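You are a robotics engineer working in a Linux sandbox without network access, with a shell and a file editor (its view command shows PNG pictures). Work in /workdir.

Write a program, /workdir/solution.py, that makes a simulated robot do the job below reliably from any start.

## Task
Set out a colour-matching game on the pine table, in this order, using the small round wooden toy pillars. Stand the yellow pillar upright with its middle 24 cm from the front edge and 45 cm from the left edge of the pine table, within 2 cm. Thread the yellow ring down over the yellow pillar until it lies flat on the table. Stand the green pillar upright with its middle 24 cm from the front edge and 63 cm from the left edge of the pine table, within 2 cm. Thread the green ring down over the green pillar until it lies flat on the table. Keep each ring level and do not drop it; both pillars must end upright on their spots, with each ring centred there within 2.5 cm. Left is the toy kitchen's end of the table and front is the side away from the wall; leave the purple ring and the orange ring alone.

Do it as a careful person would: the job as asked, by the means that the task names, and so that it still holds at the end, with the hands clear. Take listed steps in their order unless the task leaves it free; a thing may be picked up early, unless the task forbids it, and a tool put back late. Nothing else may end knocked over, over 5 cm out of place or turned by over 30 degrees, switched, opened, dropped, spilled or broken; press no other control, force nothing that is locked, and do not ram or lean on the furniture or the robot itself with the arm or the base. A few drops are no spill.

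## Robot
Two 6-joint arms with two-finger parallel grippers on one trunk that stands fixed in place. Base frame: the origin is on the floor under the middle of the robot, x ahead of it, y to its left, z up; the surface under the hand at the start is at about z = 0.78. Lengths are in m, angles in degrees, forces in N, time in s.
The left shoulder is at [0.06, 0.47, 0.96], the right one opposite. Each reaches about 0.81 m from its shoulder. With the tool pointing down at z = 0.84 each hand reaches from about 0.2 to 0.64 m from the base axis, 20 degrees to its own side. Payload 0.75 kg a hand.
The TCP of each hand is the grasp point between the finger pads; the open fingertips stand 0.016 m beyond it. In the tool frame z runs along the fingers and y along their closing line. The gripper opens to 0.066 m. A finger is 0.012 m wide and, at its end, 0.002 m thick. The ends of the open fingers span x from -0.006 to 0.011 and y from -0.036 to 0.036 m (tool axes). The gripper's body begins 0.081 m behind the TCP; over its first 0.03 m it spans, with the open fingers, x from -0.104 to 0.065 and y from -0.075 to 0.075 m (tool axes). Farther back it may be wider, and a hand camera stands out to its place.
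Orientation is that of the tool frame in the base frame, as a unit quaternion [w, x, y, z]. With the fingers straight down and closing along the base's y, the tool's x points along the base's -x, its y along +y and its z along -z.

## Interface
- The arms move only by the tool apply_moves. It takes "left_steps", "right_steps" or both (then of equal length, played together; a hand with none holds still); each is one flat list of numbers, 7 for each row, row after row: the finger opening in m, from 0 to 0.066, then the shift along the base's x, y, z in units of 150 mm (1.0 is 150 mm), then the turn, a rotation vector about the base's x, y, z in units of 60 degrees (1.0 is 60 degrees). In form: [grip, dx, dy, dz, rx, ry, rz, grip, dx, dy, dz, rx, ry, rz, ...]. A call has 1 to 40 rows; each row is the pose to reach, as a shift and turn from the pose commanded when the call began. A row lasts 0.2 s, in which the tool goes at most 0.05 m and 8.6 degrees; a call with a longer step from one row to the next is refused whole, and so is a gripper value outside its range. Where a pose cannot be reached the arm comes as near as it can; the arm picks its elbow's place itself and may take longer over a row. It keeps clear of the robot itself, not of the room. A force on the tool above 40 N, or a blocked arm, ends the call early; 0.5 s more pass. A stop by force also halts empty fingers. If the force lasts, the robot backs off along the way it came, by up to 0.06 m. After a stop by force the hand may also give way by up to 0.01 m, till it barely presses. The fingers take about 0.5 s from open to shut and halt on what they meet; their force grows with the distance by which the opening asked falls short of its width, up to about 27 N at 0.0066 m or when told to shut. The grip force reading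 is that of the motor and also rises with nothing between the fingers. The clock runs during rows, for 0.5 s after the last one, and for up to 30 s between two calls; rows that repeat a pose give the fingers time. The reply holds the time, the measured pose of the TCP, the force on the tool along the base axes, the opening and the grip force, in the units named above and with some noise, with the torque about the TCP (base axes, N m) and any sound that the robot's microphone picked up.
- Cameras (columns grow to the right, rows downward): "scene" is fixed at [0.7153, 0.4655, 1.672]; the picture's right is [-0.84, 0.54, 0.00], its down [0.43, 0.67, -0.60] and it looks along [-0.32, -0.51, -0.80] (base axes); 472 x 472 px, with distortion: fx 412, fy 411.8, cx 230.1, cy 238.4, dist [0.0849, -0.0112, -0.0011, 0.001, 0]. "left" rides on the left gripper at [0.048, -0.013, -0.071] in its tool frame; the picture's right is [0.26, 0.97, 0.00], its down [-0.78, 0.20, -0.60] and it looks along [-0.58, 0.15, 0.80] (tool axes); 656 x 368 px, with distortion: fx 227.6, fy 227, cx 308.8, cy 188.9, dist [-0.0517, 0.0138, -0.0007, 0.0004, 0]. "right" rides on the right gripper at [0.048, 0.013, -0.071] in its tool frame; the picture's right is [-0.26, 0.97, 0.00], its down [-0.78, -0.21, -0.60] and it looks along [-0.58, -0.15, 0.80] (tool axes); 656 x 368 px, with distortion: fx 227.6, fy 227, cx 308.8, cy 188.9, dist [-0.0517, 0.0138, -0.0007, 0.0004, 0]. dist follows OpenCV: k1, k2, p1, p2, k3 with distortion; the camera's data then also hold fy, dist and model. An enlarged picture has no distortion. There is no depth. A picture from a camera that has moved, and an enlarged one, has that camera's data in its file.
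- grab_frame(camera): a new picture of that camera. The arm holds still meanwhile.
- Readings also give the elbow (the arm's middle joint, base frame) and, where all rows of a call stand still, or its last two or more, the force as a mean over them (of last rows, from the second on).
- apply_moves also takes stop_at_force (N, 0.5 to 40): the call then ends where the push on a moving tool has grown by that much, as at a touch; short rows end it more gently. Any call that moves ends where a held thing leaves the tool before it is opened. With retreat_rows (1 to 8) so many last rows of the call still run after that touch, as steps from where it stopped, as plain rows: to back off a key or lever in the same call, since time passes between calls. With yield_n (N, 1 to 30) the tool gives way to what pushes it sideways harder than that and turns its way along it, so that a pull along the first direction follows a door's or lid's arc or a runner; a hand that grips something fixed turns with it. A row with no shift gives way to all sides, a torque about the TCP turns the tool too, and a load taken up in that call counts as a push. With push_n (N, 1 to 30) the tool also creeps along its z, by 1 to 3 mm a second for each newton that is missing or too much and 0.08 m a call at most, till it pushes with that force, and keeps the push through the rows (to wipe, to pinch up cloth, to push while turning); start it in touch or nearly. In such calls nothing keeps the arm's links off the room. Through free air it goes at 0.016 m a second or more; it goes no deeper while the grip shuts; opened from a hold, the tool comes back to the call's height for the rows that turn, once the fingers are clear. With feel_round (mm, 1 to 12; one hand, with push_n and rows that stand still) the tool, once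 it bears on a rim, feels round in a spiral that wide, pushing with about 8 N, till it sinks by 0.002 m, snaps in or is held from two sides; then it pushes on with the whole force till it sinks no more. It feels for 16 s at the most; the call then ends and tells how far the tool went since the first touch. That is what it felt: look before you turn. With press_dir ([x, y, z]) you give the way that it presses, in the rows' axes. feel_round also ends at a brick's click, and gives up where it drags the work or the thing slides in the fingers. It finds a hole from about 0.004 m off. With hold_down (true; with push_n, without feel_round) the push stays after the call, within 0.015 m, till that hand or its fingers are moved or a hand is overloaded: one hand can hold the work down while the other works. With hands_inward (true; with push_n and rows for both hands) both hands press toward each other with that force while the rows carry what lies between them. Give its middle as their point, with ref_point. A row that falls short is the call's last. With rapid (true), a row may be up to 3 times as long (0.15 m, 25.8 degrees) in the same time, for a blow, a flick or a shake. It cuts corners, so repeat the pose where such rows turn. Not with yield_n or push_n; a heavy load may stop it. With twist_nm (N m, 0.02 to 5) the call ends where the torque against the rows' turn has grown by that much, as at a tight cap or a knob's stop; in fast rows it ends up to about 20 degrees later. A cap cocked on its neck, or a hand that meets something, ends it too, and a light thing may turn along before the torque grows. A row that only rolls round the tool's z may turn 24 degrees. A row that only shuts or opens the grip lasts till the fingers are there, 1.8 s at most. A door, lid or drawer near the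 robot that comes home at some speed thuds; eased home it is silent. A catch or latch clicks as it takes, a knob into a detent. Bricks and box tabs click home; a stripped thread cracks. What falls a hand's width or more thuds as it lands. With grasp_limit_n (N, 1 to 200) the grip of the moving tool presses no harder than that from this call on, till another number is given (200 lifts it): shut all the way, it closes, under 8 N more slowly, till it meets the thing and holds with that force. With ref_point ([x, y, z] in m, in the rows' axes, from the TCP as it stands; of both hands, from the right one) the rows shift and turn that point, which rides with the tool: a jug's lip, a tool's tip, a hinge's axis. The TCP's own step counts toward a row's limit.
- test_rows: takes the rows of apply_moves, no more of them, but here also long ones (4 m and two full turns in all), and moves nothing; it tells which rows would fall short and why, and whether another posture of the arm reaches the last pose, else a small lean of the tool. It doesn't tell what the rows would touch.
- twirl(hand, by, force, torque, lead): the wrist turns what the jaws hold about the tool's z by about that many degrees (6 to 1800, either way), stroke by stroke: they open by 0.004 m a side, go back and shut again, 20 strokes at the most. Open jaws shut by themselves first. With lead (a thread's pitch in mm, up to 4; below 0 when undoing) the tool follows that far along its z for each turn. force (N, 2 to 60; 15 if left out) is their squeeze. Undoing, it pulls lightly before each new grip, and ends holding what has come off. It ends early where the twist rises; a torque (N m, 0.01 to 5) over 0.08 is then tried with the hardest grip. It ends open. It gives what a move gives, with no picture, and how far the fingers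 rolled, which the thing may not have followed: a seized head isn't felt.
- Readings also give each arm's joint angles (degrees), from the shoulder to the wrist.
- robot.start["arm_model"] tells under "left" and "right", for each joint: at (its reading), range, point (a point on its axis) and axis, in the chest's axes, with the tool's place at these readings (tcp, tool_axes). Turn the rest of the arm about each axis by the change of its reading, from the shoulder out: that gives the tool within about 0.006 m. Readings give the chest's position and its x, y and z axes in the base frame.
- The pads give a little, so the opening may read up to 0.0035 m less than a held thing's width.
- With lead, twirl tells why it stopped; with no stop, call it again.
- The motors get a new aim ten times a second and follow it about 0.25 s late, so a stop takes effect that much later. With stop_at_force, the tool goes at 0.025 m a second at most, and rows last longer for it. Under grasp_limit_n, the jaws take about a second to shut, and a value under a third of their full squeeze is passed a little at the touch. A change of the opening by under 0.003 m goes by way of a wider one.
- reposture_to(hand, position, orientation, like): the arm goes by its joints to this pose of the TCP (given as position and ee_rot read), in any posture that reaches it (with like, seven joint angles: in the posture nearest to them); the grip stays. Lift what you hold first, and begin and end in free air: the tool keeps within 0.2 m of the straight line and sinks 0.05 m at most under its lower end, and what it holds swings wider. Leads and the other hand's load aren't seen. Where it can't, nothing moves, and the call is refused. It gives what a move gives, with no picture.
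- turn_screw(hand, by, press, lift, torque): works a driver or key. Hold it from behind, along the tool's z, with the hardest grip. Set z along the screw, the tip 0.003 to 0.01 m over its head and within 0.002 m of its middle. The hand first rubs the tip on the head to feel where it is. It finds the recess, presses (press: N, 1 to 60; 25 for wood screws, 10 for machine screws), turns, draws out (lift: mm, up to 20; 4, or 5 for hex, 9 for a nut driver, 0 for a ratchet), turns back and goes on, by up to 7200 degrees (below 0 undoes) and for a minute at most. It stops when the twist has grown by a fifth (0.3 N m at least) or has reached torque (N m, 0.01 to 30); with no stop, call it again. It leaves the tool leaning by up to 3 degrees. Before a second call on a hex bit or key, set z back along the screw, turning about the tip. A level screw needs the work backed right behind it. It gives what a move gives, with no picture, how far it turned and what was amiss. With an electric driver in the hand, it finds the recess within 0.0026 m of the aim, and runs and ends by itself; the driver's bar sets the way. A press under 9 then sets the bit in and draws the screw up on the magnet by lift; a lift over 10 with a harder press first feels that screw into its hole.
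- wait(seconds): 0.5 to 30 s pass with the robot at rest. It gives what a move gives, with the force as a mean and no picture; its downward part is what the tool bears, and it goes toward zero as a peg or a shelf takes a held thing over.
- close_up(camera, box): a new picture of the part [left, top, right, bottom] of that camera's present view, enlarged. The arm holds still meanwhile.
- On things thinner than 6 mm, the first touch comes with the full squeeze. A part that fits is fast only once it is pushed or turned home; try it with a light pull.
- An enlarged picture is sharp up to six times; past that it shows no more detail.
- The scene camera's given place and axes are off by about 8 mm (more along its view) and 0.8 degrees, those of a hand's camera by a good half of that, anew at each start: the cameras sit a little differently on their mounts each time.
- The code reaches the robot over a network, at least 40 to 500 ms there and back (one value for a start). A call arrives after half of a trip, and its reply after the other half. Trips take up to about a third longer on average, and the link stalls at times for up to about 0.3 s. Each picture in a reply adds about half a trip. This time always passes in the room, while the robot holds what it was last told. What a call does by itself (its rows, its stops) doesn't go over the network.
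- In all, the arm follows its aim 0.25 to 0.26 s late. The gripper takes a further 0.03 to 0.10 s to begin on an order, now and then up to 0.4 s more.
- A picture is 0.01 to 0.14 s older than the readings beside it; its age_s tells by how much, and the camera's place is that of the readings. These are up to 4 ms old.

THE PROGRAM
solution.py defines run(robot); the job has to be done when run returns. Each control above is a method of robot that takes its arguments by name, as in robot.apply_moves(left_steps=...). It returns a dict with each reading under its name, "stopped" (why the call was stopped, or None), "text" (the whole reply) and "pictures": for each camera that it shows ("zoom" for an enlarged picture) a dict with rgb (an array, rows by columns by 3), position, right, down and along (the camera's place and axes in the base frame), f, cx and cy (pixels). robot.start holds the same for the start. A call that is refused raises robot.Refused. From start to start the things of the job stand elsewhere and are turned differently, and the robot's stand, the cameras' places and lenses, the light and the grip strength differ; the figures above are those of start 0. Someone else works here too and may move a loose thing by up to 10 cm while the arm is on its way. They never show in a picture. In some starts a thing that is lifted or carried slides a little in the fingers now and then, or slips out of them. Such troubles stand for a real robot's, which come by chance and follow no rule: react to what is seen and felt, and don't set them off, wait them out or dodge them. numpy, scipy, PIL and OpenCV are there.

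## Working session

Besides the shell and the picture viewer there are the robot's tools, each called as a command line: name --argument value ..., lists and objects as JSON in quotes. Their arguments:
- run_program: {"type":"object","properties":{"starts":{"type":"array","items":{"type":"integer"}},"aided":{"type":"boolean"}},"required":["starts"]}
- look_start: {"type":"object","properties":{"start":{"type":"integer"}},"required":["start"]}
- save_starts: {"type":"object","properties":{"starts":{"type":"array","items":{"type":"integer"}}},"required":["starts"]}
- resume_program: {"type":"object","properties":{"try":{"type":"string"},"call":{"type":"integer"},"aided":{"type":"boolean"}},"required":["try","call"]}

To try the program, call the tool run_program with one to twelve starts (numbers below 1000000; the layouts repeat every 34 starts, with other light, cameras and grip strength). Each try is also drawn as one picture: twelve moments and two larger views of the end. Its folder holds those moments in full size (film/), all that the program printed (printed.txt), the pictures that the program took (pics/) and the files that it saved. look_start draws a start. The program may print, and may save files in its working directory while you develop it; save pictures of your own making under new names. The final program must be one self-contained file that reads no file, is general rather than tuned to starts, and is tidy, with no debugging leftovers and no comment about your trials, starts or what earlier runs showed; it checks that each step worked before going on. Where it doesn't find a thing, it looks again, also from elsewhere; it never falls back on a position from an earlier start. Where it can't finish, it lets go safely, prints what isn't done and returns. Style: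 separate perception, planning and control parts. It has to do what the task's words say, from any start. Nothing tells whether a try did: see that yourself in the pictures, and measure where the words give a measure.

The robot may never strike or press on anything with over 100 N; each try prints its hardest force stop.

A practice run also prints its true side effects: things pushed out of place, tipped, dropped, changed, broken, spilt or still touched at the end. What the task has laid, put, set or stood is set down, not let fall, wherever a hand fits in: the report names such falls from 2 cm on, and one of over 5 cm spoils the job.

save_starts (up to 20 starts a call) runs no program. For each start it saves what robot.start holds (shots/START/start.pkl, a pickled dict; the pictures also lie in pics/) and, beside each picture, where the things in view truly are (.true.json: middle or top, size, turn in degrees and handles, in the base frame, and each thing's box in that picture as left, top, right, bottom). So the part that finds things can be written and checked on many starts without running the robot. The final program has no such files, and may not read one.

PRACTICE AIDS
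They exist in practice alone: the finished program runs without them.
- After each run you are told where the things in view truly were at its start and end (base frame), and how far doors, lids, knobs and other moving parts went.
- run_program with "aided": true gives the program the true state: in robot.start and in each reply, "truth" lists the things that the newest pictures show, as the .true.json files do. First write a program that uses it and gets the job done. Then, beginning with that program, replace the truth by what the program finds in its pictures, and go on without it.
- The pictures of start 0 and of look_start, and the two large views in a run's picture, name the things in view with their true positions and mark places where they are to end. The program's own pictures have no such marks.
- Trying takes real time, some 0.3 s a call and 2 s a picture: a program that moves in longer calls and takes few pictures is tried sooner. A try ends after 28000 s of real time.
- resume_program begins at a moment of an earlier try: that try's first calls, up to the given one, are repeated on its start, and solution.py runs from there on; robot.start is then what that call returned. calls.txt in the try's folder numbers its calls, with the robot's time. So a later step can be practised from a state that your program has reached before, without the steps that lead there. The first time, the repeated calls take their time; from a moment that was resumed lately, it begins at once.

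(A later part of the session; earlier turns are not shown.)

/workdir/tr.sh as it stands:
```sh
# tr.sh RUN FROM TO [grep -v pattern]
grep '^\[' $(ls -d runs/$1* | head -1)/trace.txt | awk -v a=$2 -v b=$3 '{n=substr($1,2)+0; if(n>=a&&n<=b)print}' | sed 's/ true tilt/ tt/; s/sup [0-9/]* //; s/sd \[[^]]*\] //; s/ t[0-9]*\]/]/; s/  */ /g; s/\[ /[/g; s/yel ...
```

run_program --starts '[0,4]' --aided true

```text
start 0: the program ran to its end; ended at 300 s after 265 calls; force stops 0; side effects: none; picture: runs/030_start0/film.png
truly, at the start (base frame, m): toy pillar middle [0.379, 0.08, 0.81], turned 107.0 degrees; pine table top [0.47, -0.245, 0.78], turned -90.0 degrees; stacking ring middle [0.391, 0.235, 0.793], turned 44.0 degrees; toy pillar middle [0.396, 0.027, 0.81], turned -36.0 degrees; stacking ring middle [0.368, -0.092, 0.793], turned 45.0 degrees; letter block X middle [0.486, -0.35, 0.799], turned -90.0 degrees; letter block V middle [0.555, -0.333, 0.799], turned -90.0 degrees; letter block W middle [0.386, -0.43, 0.799], turned -90.0 degrees; board book middle [0.646, -0.3, 0.788], turned -90.0 degrees; letter block Y middle [0.506, -0.43, 0.799], turned -90.0 degrees
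truly, at the end (base frame, m): toy pillar middle [0.478, 0.111, 0.81], turned 137.0 degrees; pine table top [0.47, -0.245, 0.78], turned -90.0 degrees; stacking ring middle [0.479, 0.11, 0.793], turned 13.0 degrees; toy pillar middle [0.486, -0.066, 0.81], turned -49.0 degrees; stacking ring middle [0.486, -0.066, 0.793], turned 30.0 degrees; letter block W middle [0.386, -0.43, 0.799], turned -90.0 degrees; letter block X middle [0.486, -0.35, 0.799], turned -90.0 degrees; letter block Y middle [0.506, -0.43, 0.799], turned -90.0 degrees; board book middle [0.426, -0.56, 0.788], turned -84.0 degrees; letter block V middle [0.555, -0.333, 0.799], turned -90.0 degrees; wax crayon middle [0.6, -0.52, 0.786], turned -87.0 degrees; wax crayon middle [0.59, -0.55, 0.786], turned -92.0 degrees; wax crayon middle [0.58, -0.58, 0.786], turned -83.0 degrees; wax crayon middle [0.57, -0.61, 0.786], turned -87.0 degrees; wax crayon middle [0.56, -0.64, 0.786], turned -87.0 degrees; board book middle [0.646, -0.3, 0.788], turned -90.0 degrees
dips [6, 7, 8] calls 266 time 300.4 cpu 36

start 4: the program ran to its end; ended at 922 s after 566 calls; force stops 4, the hardest at 40 N; side effects: toy pillar tipped; picture: runs/030_start4/film.png
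truly, at the start (base frame, m): toy pillar middle [0.353, 0.044, 0.81], turned -158.0 degrees; pine table top [0.47, -0.295, 0.78], turned -90.0 degrees; stacking ring middle [0.317, 0.257, 0.793], turned 90.0 degrees; toy pillar middle [0.34, -0.031, 0.81], turned 39.0 degrees; stacking ring middle [0.28, -0.136, 0.793], turned -96.0 degrees; letter block X middle [0.447, -0.4, 0.799], turned -90.0 degrees
truly, at the end (base frame, m): toy pillar middle [0.476, 0.065, 0.81], turned -143.0 degrees; pine table top [0.47, -0.295, 0.78], turned -90.0 degrees; stacking ring middle [0.476, 0.065, 0.793], turned 103.0 degrees; toy pillar middle [0.575, -0.095, 0.795], turned 16.0 degrees; stacking ring middle [0.465, -0.204, 0.793], turned -42.0 degrees; letter block W middle [0.347, -0.48, 0.799], turned -90.0 degrees; letter block X middle [0.447, -0.4, 0.799], turned -90.0 degrees; letter block Y middle [0.467, -0.48, 0.799], turned -90.0 degrees; letter block V middle [0.516, -0.383, 0.799], turned -90.0 degrees; board book middle [0.387, -0.61, 0.788], turned -84.0 degrees; board book middle [0.607, -0.35, 0.788], turned -90.0 degrees; wax crayon middle [0.6, -0.57, 0.786], turned -87.0 degrees; wax crayon middle [0.59, -0.6, 0.786], turned -92.0 degrees; wax crayon middle [0.58, -0.63, 0.786], turned -83.0 degrees; wax crayon middle [0.57, -0.66, 0.786], turned -87.0 degrees; toy car middle [0.679, 0.41, 0.802], turned -60.0 degrees
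Setback: a move was stopped (stopped in row 6 (left hand): the force on the tool passed its limit at 40 N (the readings are from after the stop); the commanded pose is now the measured one).
Setback: a move was stopped (stopped in row 10 (left hand): the force on the tool passed its limit at 40 N (the readings are from after the stop); the commanded pose is now the measured one).
Setback: the green ring is not where it was.
Setback: a move was stopped (stopped in row 10 (left hand): the force on the tool passed its limit at 40 N (the readings are from after the stop); the commanded pose is now the measured one).
Setback: the green pillar is not found.
Setback: the green pillar is not found.
Setback: the green pillar is not found.
Setback: the green pillar is not found.
Setback: the green pillar is not found.
Setback: the green pillar is not found.
Setback: the green pillar is not found.
Setback: the green pillar is not found.
Not done: the green pillar is not seen upright on its spot.
Not done: the green ring is not seen lying round its pillar.
dips [11, 13, 0, 0] calls 567 time 921.9 cpu 138
```

```bash
cd /workdir && grep -n '==\|SETBACK' runs/030_start4/trace.txt | cut -c1-100 | head -60
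```

```text
1:[2 t2] == survey
34:[16 t21] == take yellow pillar
49:[28 t42] == carry
54:[31 t47] == touch_down
58:[34 t54] == release
64:[38 t59] == take yellow ring
81:[51 t79] == carry
83:[52 t83] == start_onto yellow pillar
131:[76 t114] == lower_along yellow pillar
144:[82 t122] == touch_down
146:[83 t125] == release
153:[88 t130] == take green pillar
166:[99 t151] == carry
171:[102 t158] == touch_down
173:[103 t160] == release
179:[107 t165] == take green ring
203:[126 t192] == carry
205:[127 t198] == start_onto green pillar
289:[169 t247] == lower_along green pillar
337:[190 t274] == touch_down
338:[191 t278] SETBACK a move was stopped (stopped in row 6 (left hand): the force on the tool passe
339:[191 t278] == let_go
340:[193 t280] SETBACK a move was stopped (stopped in row 3 (left hand): the force on the tool passe
341:[193 t280] == release
347:[199 t290] == survey
369:[208 t305] == move_aside green pillar
370:[208 t305] == take green pillar
384:[218 t323] == carry
389:[221 t328] == touch_down
391:[222 t331] == release
397:[226 t336] == move_aside green ring
398:[226 t336] == take green ring
415:[238 t354] == carry
420:[241 t358] == touch_down
422:[242 t361] == release
428:[246 t366] == take green pillar
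441:[256 t382] == carry
446:[259 t387] == touch_down
448:[260 t390] == release
454:[264 t395] == stage green ring green pillar
455:[264 t395] == take green ring
469:[275 t412] == carry
474:[278 t420] == touch_down
476:[279 t423] == release
482:[283 t427] == take green ring
515:[308 t460] == carry
517:[309 t463] == start_onto green pillar
522:[313 t471] SETBACK a move was stopped (stopped in row 10 (left hand): the force on the tool pass
523:[313 t471] == let_go
527:[317 t480] == touch_down
531:[320 t489] == release
537:[326 t498] == survey
562:[335 t512] == take green ring
574:[343 t524] SETBACK the green ring is not where it was
575:[343 t524] == let_go
577:[347 t533] == survey
599:[356 t549] == take green ring
624:[373 t575] == carry
626:[374 t579] == start_onto green pillar
631:[378 t586] SETBACK a move was stopped (stopped in row 10 (left hand): the force on the tool pass
```

View /workdir/runs/030_start0/film.png

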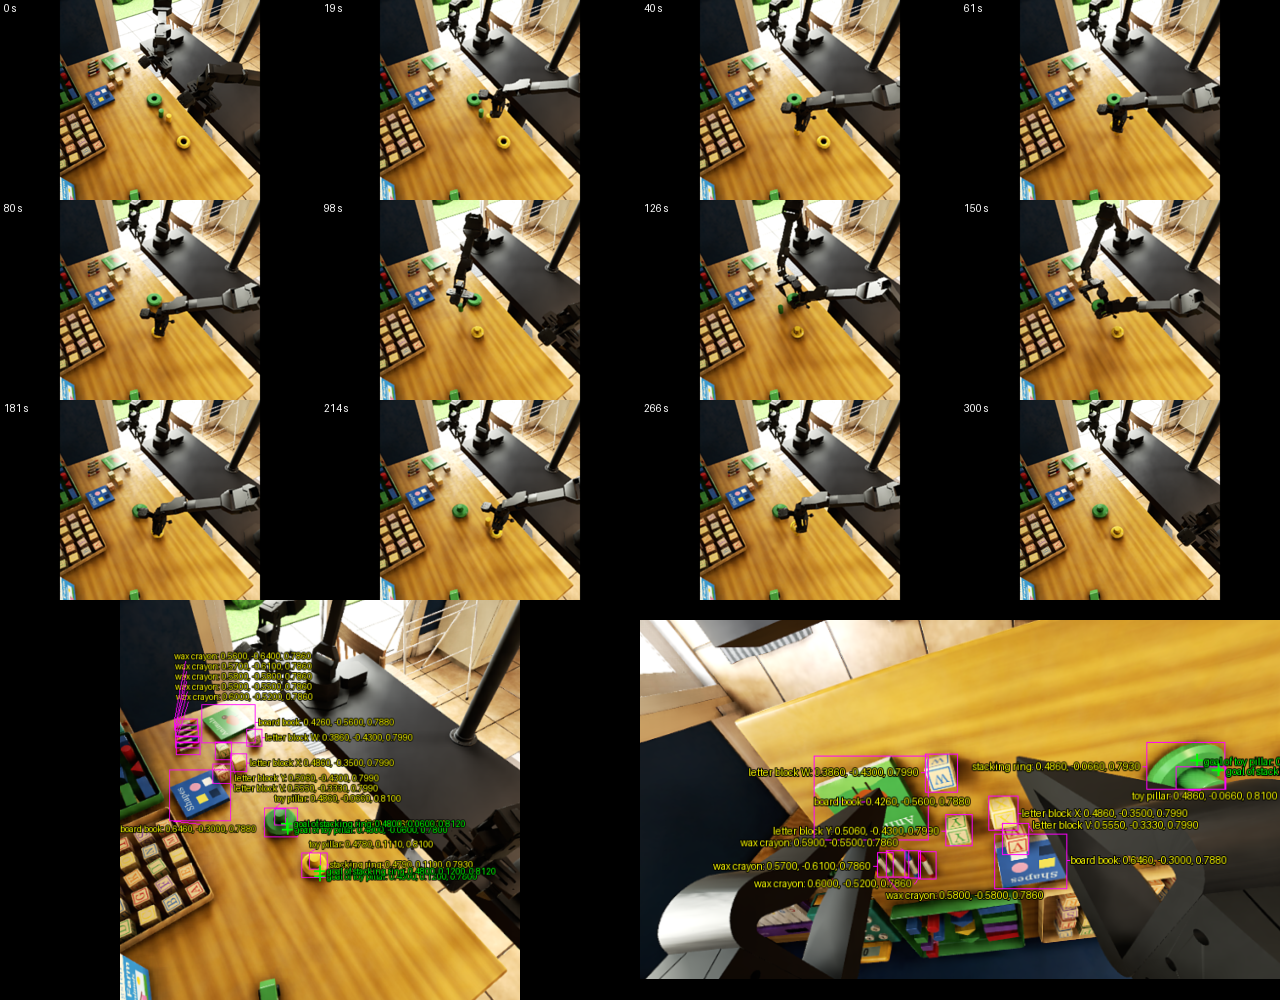

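```bash
cd /workdir && grep -n '==\|SETBACK\|edge' runs/030_start0/trace.txt | cut -c1-170 | sed 's/  */ /g'; n=$(grep '== survey' runs/030_start0/trace.txt | sed -n 2p | sed 's/\[\([0-9]*\).*/\1/'); bash tr.sh 030_start0 $((n-5)) $((n+12))
```

```text
1:[2 t2] == survey
7:[7 t4] edge front [233.7 472.3 244. 90.7] {'front': 1, 'left': 0} spot [477.3 122.6] 
8:[7 t4] edge left [375.8 553.3 270.8 548.3] {'front': 1, 'left': 1} spot [469.1 102.6] 
9:[7 t4] edge front [ 247.9 220.7 237.3 -429.8] {'front': 2, 'left': 1} spot [474.1 102.7] 
20:[10 t10] edge left [509.1 572.7 296.7 571.9] {'front': 2, 'left': 2} spot [487.9 122.1] 
30:[13 t14] edge left [570.5 568.9 390.5 567.3] {'front': 2, 'left': 3} spot [490.9 119. ] 
31:[13 t14] == take yellow pillar
48:[26 t31] == carry
53:[29 t34] == touch_down
55:[30 t37] == release
61:[34 t40] == take yellow ring
76:[46 t54] == carry
78:[47 t56] == start_onto yellow pillar
106:[61 t69] == lower_along yellow pillar
121:[67 t76] == touch_down
123:[68 t77] == release
130:[73 t82] == take green pillar
144:[83 t96] == carry
149:[86 t100] == touch_down
151:[87 t101] == release
157:[91 t106] == take green ring
184:[112 t128] == carry
186:[113 t130] == start_onto green pillar
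233:[137 t150] == lower_along green pillar
255:[146 t158] == touch_down
257:[147 t160] == release
266:[154 t165] == move_aside yellow ring
267:[154 t165] SETBACK the yellow ring is in the way
268:[154 t165] == make_way yellow ring
269:[154 t165] == move_aside yellow ring
270:[154 t165] == move_aside yellow pillar
271:[154 t165] == take yellow pillar
288:[166 t183] == carry
293:[169 t187] == touch_down
295:[170 t189] == release
301:[174 t193] == move_aside yellow ring
302:[174 t193] == take yellow ring
315:[184 t204] == carry
320:[187 t209] == touch_down
322:[188 t211] == release
328:[192 t215] == take yellow pillar
344:[202 t227] == carry
349:[205 t230] == touch_down
351:[206 t232] == release
357:[210 t236] == take yellow ring
374:[222 t249] == carry
376:[223 t252] == start_onto yellow pillar
412:[241 t269] == lower_along yellow pillar
427:[247 t276] == touch_down
429:[248 t279] == release
436:[255 t285] == survey
440:[258 t289] edge front [242.9 497.5 248.4 103.9] {'front': 3, 'left': 3} spot [488.8 119.5] 
441:[258 t289] edge left [379.1 568. 260.2 570.1] {'front': 3, 'left': 4} spot [489. 119.6] 
442:[258 t289] edge front [ 246.8 209.4 253. -497.4] {'front': 4, 'left': 4} spot [488.5 119.5] 
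446:[261 t292] edge left [495.6 571.9 278.5 569.3] {'front': 4, 'left': 5} spot [488.5 119.6] 
[250] move l [471.2 123.6 817.9] e [-0.1 0.5 1.6] r 0.1 w 65.9 F [17 -15 -6]
[251] move l [465.2 127.2 870. ] e [-1.6 0.4 -1. ] r 0.1 w 65.9 F [0 1 -10]
[252] see yring [485.4 115.4 792.4] ax [0.8 0.5] hue 0.92 sh 0.94 d [0.1 -0.8 -0.6] err [6. 5. -1.] tt 0
[253] see ypillar [486.5 116.5 809.2] ax [1.5 -0.5] hue 0.93 sh 0.83 d [1.5 -0.7 -0.8] err [8. 6. -1.] tt 0
[255] == survey
[256] move l [280.4 423.7 1074.4] e [1.6 -1.9 0.1] r 0.2 w 65.9 F [4 -2 -8] | r [286.7 -150.9 1071.2] e [0.7 0.1 0.1] r 0.1 w 65.9 F [-9 -12 -9]
[258] see gring [497.7 -62.1 793. ] ax [0.4 0.1] hue 1.00 sh 0.79 d [3.4 -1. -0. ] err [12. 4. -0.] tt 0
[258] see gpillar [494.9 -61.2 809. ] ax [3. 0.7] hue 0.55 sh 0.78 d [-0.1 0.3 -1. ] err [9. 5. -1.] tt 0
[258] edge front [242.9 497.5 248.4 103.9] {'front': 3, 'left': 3} spot [488.8 119.5] 
[258] edge left [379.1 568. 260.2 570.1] {'front': 3, 'left': 4} spot [489. 119.6] 
[258] edge front [246.8 209.4 253. -497.4] {'front': 4, 'left': 4} spot [488.5 119.5] 
[259] move l [321. 359.5 1081.6] e [-0.5 -1.1 2.2] r 0.3 w 65.9 F [-10 6 -8] | r [327.6 -106.6 1079.7] e [1.4 -0.4 -1.1] r 0.2 w 65.9 F [-11 -14 -9]
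[261] see gring [495.4 -62.2 792.6] ax [0.6 -0.1] hue 1.00 sh 0.51 d [0.9 -0.9 -0.4] err [9. 4. -0.] tt 0
[261] see gpillar [499. -60.5 808.5] ax [-1.3 -0.7] hue 0.54 sh 0.67 d [3.9 0.9 -1.5] err [13. 6. -2.] tt 0
[261] edge left [495.6 571.9 278.5 569.3] {'front': 4, 'left': 5} spot [488.5 119.6] 
[262] move l [375.1 295.7 1091.5] e [-1.4 -0.9 1.1] r 0.1 w 65.9 F [-10 9 -8] | r [382. -142.8 1090.9] e [1.2 -1.2 1.4] r 0.4 w 65.9 F [12 15 9]
[264] see yring [489.3 113.9 792.3] ax [-0.6 1.5] hue 0.96 sh 0.77 d [3.6 -2.3 -0.7] err [10. 4. -1.] tt 0
[264] see gring [495.9 -60.7 792. ] ax [0.5 0.1] hue 0.93 sh 0.79 d [1.6 0.5 -1. ] err [10. 5. -1.] tt 0
[264] see ypillar [484.8 116.4 811.5] ax [-0.9 0.4] hue 0.83 sh 0.79 d [-1.2 0.2 1.5] err [7. 5. 1.] tt 0
[264] see gpillar [493. -58.6 811.5] ax [-0.2 -1.4] hue 0.57 sh 0.82 d [-2.8 2.5 1.5] err [7. 7. 2.] tt 0
[264] see yring [487.1 114.7 791. ] ax [0.6 -0.2] hue 1.00 sh 0.76 d [1.4 -0.8 -2. ] err [8. 5. -2.] tt 0
[264] see gring [494.5 -60.7 792.7] ax [0.1 -0.3] hue 1.00 sh 0.53 d [-0.3 0.3 -0.3] err [9. 5. -0.] tt 0
[264] see ypillar [486.5 117.2 808.6] ax [1.2 1.8] hue 1.00 sh 0.86 d [0.7 1.3 -1.4] err [9. 6. -1.] tt 0
[264] see gpillar [495.9 -60.5 806.7] ax [2.6 1.4] hue 0.30 sh 0.78 d [0.7 0.7 -3.3] err [10. 5. -3.] tt 0
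[265] move l [300. 399.4 1000. ] e [1.3 -1.2 0. ] r 0.3 w 65.9 F [12 -6 5] | r [300. -399.6 1000. ] e [0.7 1.4 -0.6] r 0.1 w 65.9 F [12 3 3]
```

```bash
cd /workdir && bash tr.sh 030_start4 120 199 'see ' | cut -c1-175
```

```text
[121] move l [266.3 -106.7 790.3] e [0.6 0.6 -0.4] r 0.2 w 65.9 F [-5 19 3] | r [297.1 -178. 790.6] e [1. -0.3 0.2] r 0.5 w 65.9 F [-2 -3 4]
[122] move l [266.8 -106. 789.9] e [0. -2. 1.1] r 0.6 w 65.9 F [-1 5 -3] | r [298.1 -178.4 790.8] e [-2.5 1.7 0.3] r 0.4 w 65.9 F [-1 -2 -4]
[123] move l [266.9 -108. 791.1] e [1.8 -1.5 1.4] r 0.6 w 65.9 F [-4 9 -2] | r [295.7 -176.7 791.1] e [-0. 0.2 0.5] r 0.3 w 65.9 F [3 -4 -3]
[124] move l [268.6 -109.6 804.5] e [0.6 -1.9 1.7] r 0.8 w 65.9 F [-2 6 -9] | r [295.6 -176.5 803.7] e [0.2 -1.2 0.7] r 0.6 w 65.9 F [2 -9 -11]
[126] LOAD gring [287.4 -144.3 807.3] ax [1. -2.1]
[126] == carry
[127] move l [381.6 -96.3 802.7] e [3.4 -0.7 5.4] r 0.8 w 65.9 F [-17 31 4] | r [408.8 -163. 803.4] e [1. -3.1 -1.9] r 0.1 w 65.9 F [-11 -17 1]
[127] == start_onto gpillar
[128] move l [385. -97. 864.7] e [-0. -1.2 4.3] r 0.9 w 65.9 F [-3 6 -9] | r [409.9 -166.5 865.4] e [0.5 -0.3 3. ] r 0.4 w 65.9 F [1 -6 -10]
[130] LOAD gring [402.6 -131.7 871.1] ax [0.1 -0.8]
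[131] move l [470.6 -83.6 862.7] e [1.1 1.6 3. ] r 0.3 w 65.9 F [-21 31 -2] | r [496.4 -153. 863.1] e [0.2 0.2 0.9] r 0.6 w 65.9 F [-19 -18 -1]
[133] LOAD gring [489.9 -117.5 867.3] ax [-0. -0.8] miss [2.3 -1. 14.3] seen True
[134] move l [468.7 -82.3 855. ] e [0.5 -1.4 0.9] r 0.4 w 65.9 F [10 -9 2] | r [496.5 -153. 854.8] e [-0.3 -1. 0.6] r 0.5 w 65.9 F [6 -6 6]
[136] LOAD gring [487.8 -118.4 858. ] ax [0. -0.5] miss [-0. -2.5 5. ] seen True
[137] move l [469.1 -81.4 854.3] e [1.6 -1.3 -0.6] r 0.3 w 65.9 F [8 -8 -5] | r [496.3 -152.8 855.4] e [1.7 -0.7 -0.1] r 0.2 w 65.9 F [-18 -18 0]
[139] LOAD gring [489.6 -117.3 856.9] ax [0.1 -0.5] miss [1.8 -1.6 3.9] seen True
[140] move l [468.8 -81.1 853.6] e [0.8 -1.6 1.9] r 0.5 w 65.9 F [15 -18 -4] | r [496.4 -152.8 855.9] e [0.3 -1. 0.4] r 0.5 w 65.9 F [27 3 -4]
[142] LOAD gring [488. -117.5 858. ] ax [0.4 -1.3] miss [0. -1.6 5. ] seen True
[143] move l [469.2 -80.9 842.4] e [1.7 -2.6 7.3] r 1.1 w 65.9 F [3 -2 10] | r [496.2 -152.8 845.1] e [1.1 -2.3 2. ] r 0.1 w 65.9 F [-2 -12 5]
[145] LOAD gring [488.4 -118.9 852.6] ax [2.4 -8.7] miss [-0.2 -1.6 -0.2] seen True
[146] move l [469.9 -81.1 847.6] e [2. -1.7 0.9] r 0.7 w 65.9 F [16 -19 -6] | r [496.5 -152.9 857. ] e [2.8 -1.6 1.7] r 0.4 w 65.9 F [0 -8 -9]
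[148] LOAD gring [490.8 -117.6 859.5] ax [0.1 1.1] miss [2.8 -2.4 6.5] seen True
[149] move l [469. -80.4 846.9] e [0.9 -0.1 -3. ] r 0.5 w 65.9 F [19 -20 -7] | r [496.6 -153. 856.2] e [0.7 1.7 4.3] r 0.8 w 65.9 F [26 4 -2]
[151] LOAD gring [488.6 -114.7 858. ] ax [-2.2 6.1] miss [0.9 -0.5 5.1] seen True
[152] move l [468.9 -80.4 836.5] e [1.8 1.4 0.2] r 0.2 w 65.9 F [-3 10 5] | r [496.8 -152.9 844. ] e [1. 3.4 9.4] r 1.0 w 65.9 F [6 -5 12]
[153] put gpillar
[154] LOAD gring [489. -112.7 852.1] ax [-4.2 9.3] miss [-0.6 -0.1 -0.7] seen True
[155] move l [470.9 -79.6 848.9] e [0.5 -0.9 3.2] r 0.5 w 65.9 F [-4 5 -10] | r [499.2 -151.5 850.4] e [-0.2 -0.1 0.2] r 0.2 w 65.9 F [-16 -14 1]
[157] LOAD gring [490.9 -115.7 858.6] ax [0.3 -4.5] miss [0.5 -0. 5.6] seen True
[158] move l [471.1 -80.5 836.9] e [2.6 -0.6 8.8] r 0.6 w 65.9 F [-14 18 8] | r [498.9 -152.1 841.2] e [2. -0.3 5.3] r 0.8 w 65.9 F [-14 -16 6]
[160] LOAD gring [492.6 -116.3 854.9] ax [3.5 -0.1] miss [1.5 -1.4 1.9] seen True
[161] move l [471.3 -80.5 846.9] e [-0.5 0.7 -1.6] r 0.3 w 65.9 F [19 -19 -6] | r [498.7 -152. 849.2] e [-0.9 1.2 0.6] r 0.3 w 65.9 F [25 3 -4]
[163] LOAD gring [489.2 -113.7 860.1] ax [3.9 -0.8] miss [-1.9 1.5 7.1] seen True
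[164] move l [472.4 -81.4 840.5] e [0.4 0.6 -1.5] r 0.4 w 65.9 F [-5 12 4] | r [499.1 -152.4 847.2] e [-0.4 1.3 0.6] r 0.5 w 65.9 F [22 4 -4]
[166] LOAD gring [489.4 -114.5 856.3] ax [0.2 2.1] miss [-0.8 0.4 3.3] seen True
[167] move l [473. -81.8 829.6] e [0.5 0. -0.9] r 0.3 w 65.9 F [-6 13 4] | r [498.8 -152.3 835.4] e [0.3 0.5 0.5] r 0.6 w 65.9 F [6 -5 7]
[169] LOAD gring [490.2 -115.4 845.8] ax [-0.1 0.6] miss [-0.1 -0.4 -7.2] seen True
[169] == lower_along gpillar
[170] move l [473.4 -81.6 810.9] e [0.2 -0.1 1.4] r 0.2 w 65.9 F [-2 5 4] | r [499. -152.3 817.3] e [0.1 0.3 0.3] r 0.4 w 65.9 F [4 -6 6]
[171] MISS gring
[172] put gpillar
[172] REJECTED
[172] LOAD gring [490.6 -118.4 828.3] ax [0.6 -2. ] miss [0.4 -3.1 -24.7] seen True
[173] move l [472.9 -78.8 792.4] e [1.4 -1. 2.4] r 0.6 w 65.9 F [-1 2 4] | r [498.2 -149.7 800.2] e [1.4 -0.5 0.3] r 0.2 w 65.9 F [-7 -12 4]
[174] MISS gpillar
[175] put gpillar
[175] REJECTED
[175] LOAD gring [490.8 -113.9 811.1] ax [0.6 -0.9] miss [0.6 1.1 -41.9] seen False
[176] move l [473.7 -81.4 780.9] e [1.8 -3.4 8.6] r 1.1 w 65.9 F [-17 28 8] | r [498.8 -152.2 787.8] e [1.5 -3. 0.1] r 0.8 w 65.9 F [10 -5 7]
[177] MISS gring
[177] MISS gpillar
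[178] MISS gpillar
[178] LOAD gring [492.8 -122.8 802.2] ax [2.8 -7.8] miss [2.1 -6.2 -50.6] seen False
[179] move l [473.3 -79.4 779.2] e [2.7 -4.2 10.4] r 1.1 w 65.9 F [10 -15 -6] | r [498.2 -149.9 788.1] e [2.5 -3.8 0.4] r 0.4 w 65.9 F [-8 -15 0]
[180] MISS gring
[180] MISS gpillar
[181] MISS gpillar
[181] LOAD gring [493.4 -120.8 803.3] ax [2.5 -7.3] miss [2.7 -4.3 -49.6] seen False
[182] move l [473.4 -79.7 778.7] e [3.9 -4. 11.1] r 1.5 w 65.9 F [4 -2 10] | r [498. -149.9 788. ] e [3.5 -4.3 0.4] r 0.4 w 65.9 F [4 -10 -2]
[183] MISS gring
[183] MISS gpillar
[184] MISS gpillar
[184] LOAD gring [494.1 -121.6 803. ] ax [2.6 -7.5] miss [3.4 -5. -49.9] seen False
[185] move l [473.7 -79.3 779.3] e [3.8 -4.5 10.6] r 1.4 w 65.9 F [-6 10 9] | r [498. -149.9 788.1] e [3.6 -4.8 0.4] r 0.3 w 65.9 F [18 -4 -7]
[186] MISS gring
[186] MISS gpillar
[187] MISS gpillar
[187] LOAD gring [494.2 -122. 803.4] ax [2.7 -7.6] miss [3.4 -5.5 -49.4] seen False
[188] move l [473.9 -79.2 778.8] e [4. -5.3 11.4] r 1.4 w 65.9 F [2 0 10] | r [497.9 -149.9 788.1] e [3.7 -5. -0.3] r 0.5 w 65.9 F [26 -1 -8]
[189] MISS gring
[189] MISS gpillar
[190] put gpillar
[190] LOAD gring [493.8 -123.5 800.9] ax [2.7 -8.6] miss [-0.9 3.6 -51.9] seen True
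[190] == touch_down
[191] SETBACK a move was stopped (stopped in row 6 (left hand): the force on the tool passed its limit at 40 N (the readings are from after the stop); the commanded pose is no
[191] == let_go
[193] SETBACK a move was stopped (stopped in row 3 (left hand): the force on the tool passed its limit at 40 N (the readings are from after the stop); the commanded pose is no
[193] == release
[193] put gring
[194] move l [483.8 -94.5 790.6] e [-0.2 0.8 -0.2] r 1.0 w 65.9 F [4 -11 0] | r [506.1 -167.3 785.1] e [0.6 -1. -0.2] r 0.5 w 65.9 F [-15 -2 4]
[195] move l [461.2 -64.3 822.2] e [-3.3 8.8 -18.8] r 2.7 w 65.9 F [12 -18 -8] | r [508.7 -191.6 818.9] e [6.3 -10. -7.3] r 1.4 w 65.9 F [20 8 -8]
[196] move l [414.7 0.4 870. ] e [-2.5 7.3 -11. ] r 1.9 w 65.9 F [8 -13 -8] | r [517.4 -240.2 870. ] e [4.2 -7.9 -3.7] r 1.2 w 65.9 F [-3 0 -8]
[197] move l [405.4 16.2 870. ] e [-1.3 4.9 -9.3] r 1.6 w 65.9 F [9 -13 -8] | r [521.8 -250.4 870. ] e [3.6 -6.4 -3.7] r 0.8 w 65.9 F [-2 1 -8]
[199] == survey
```

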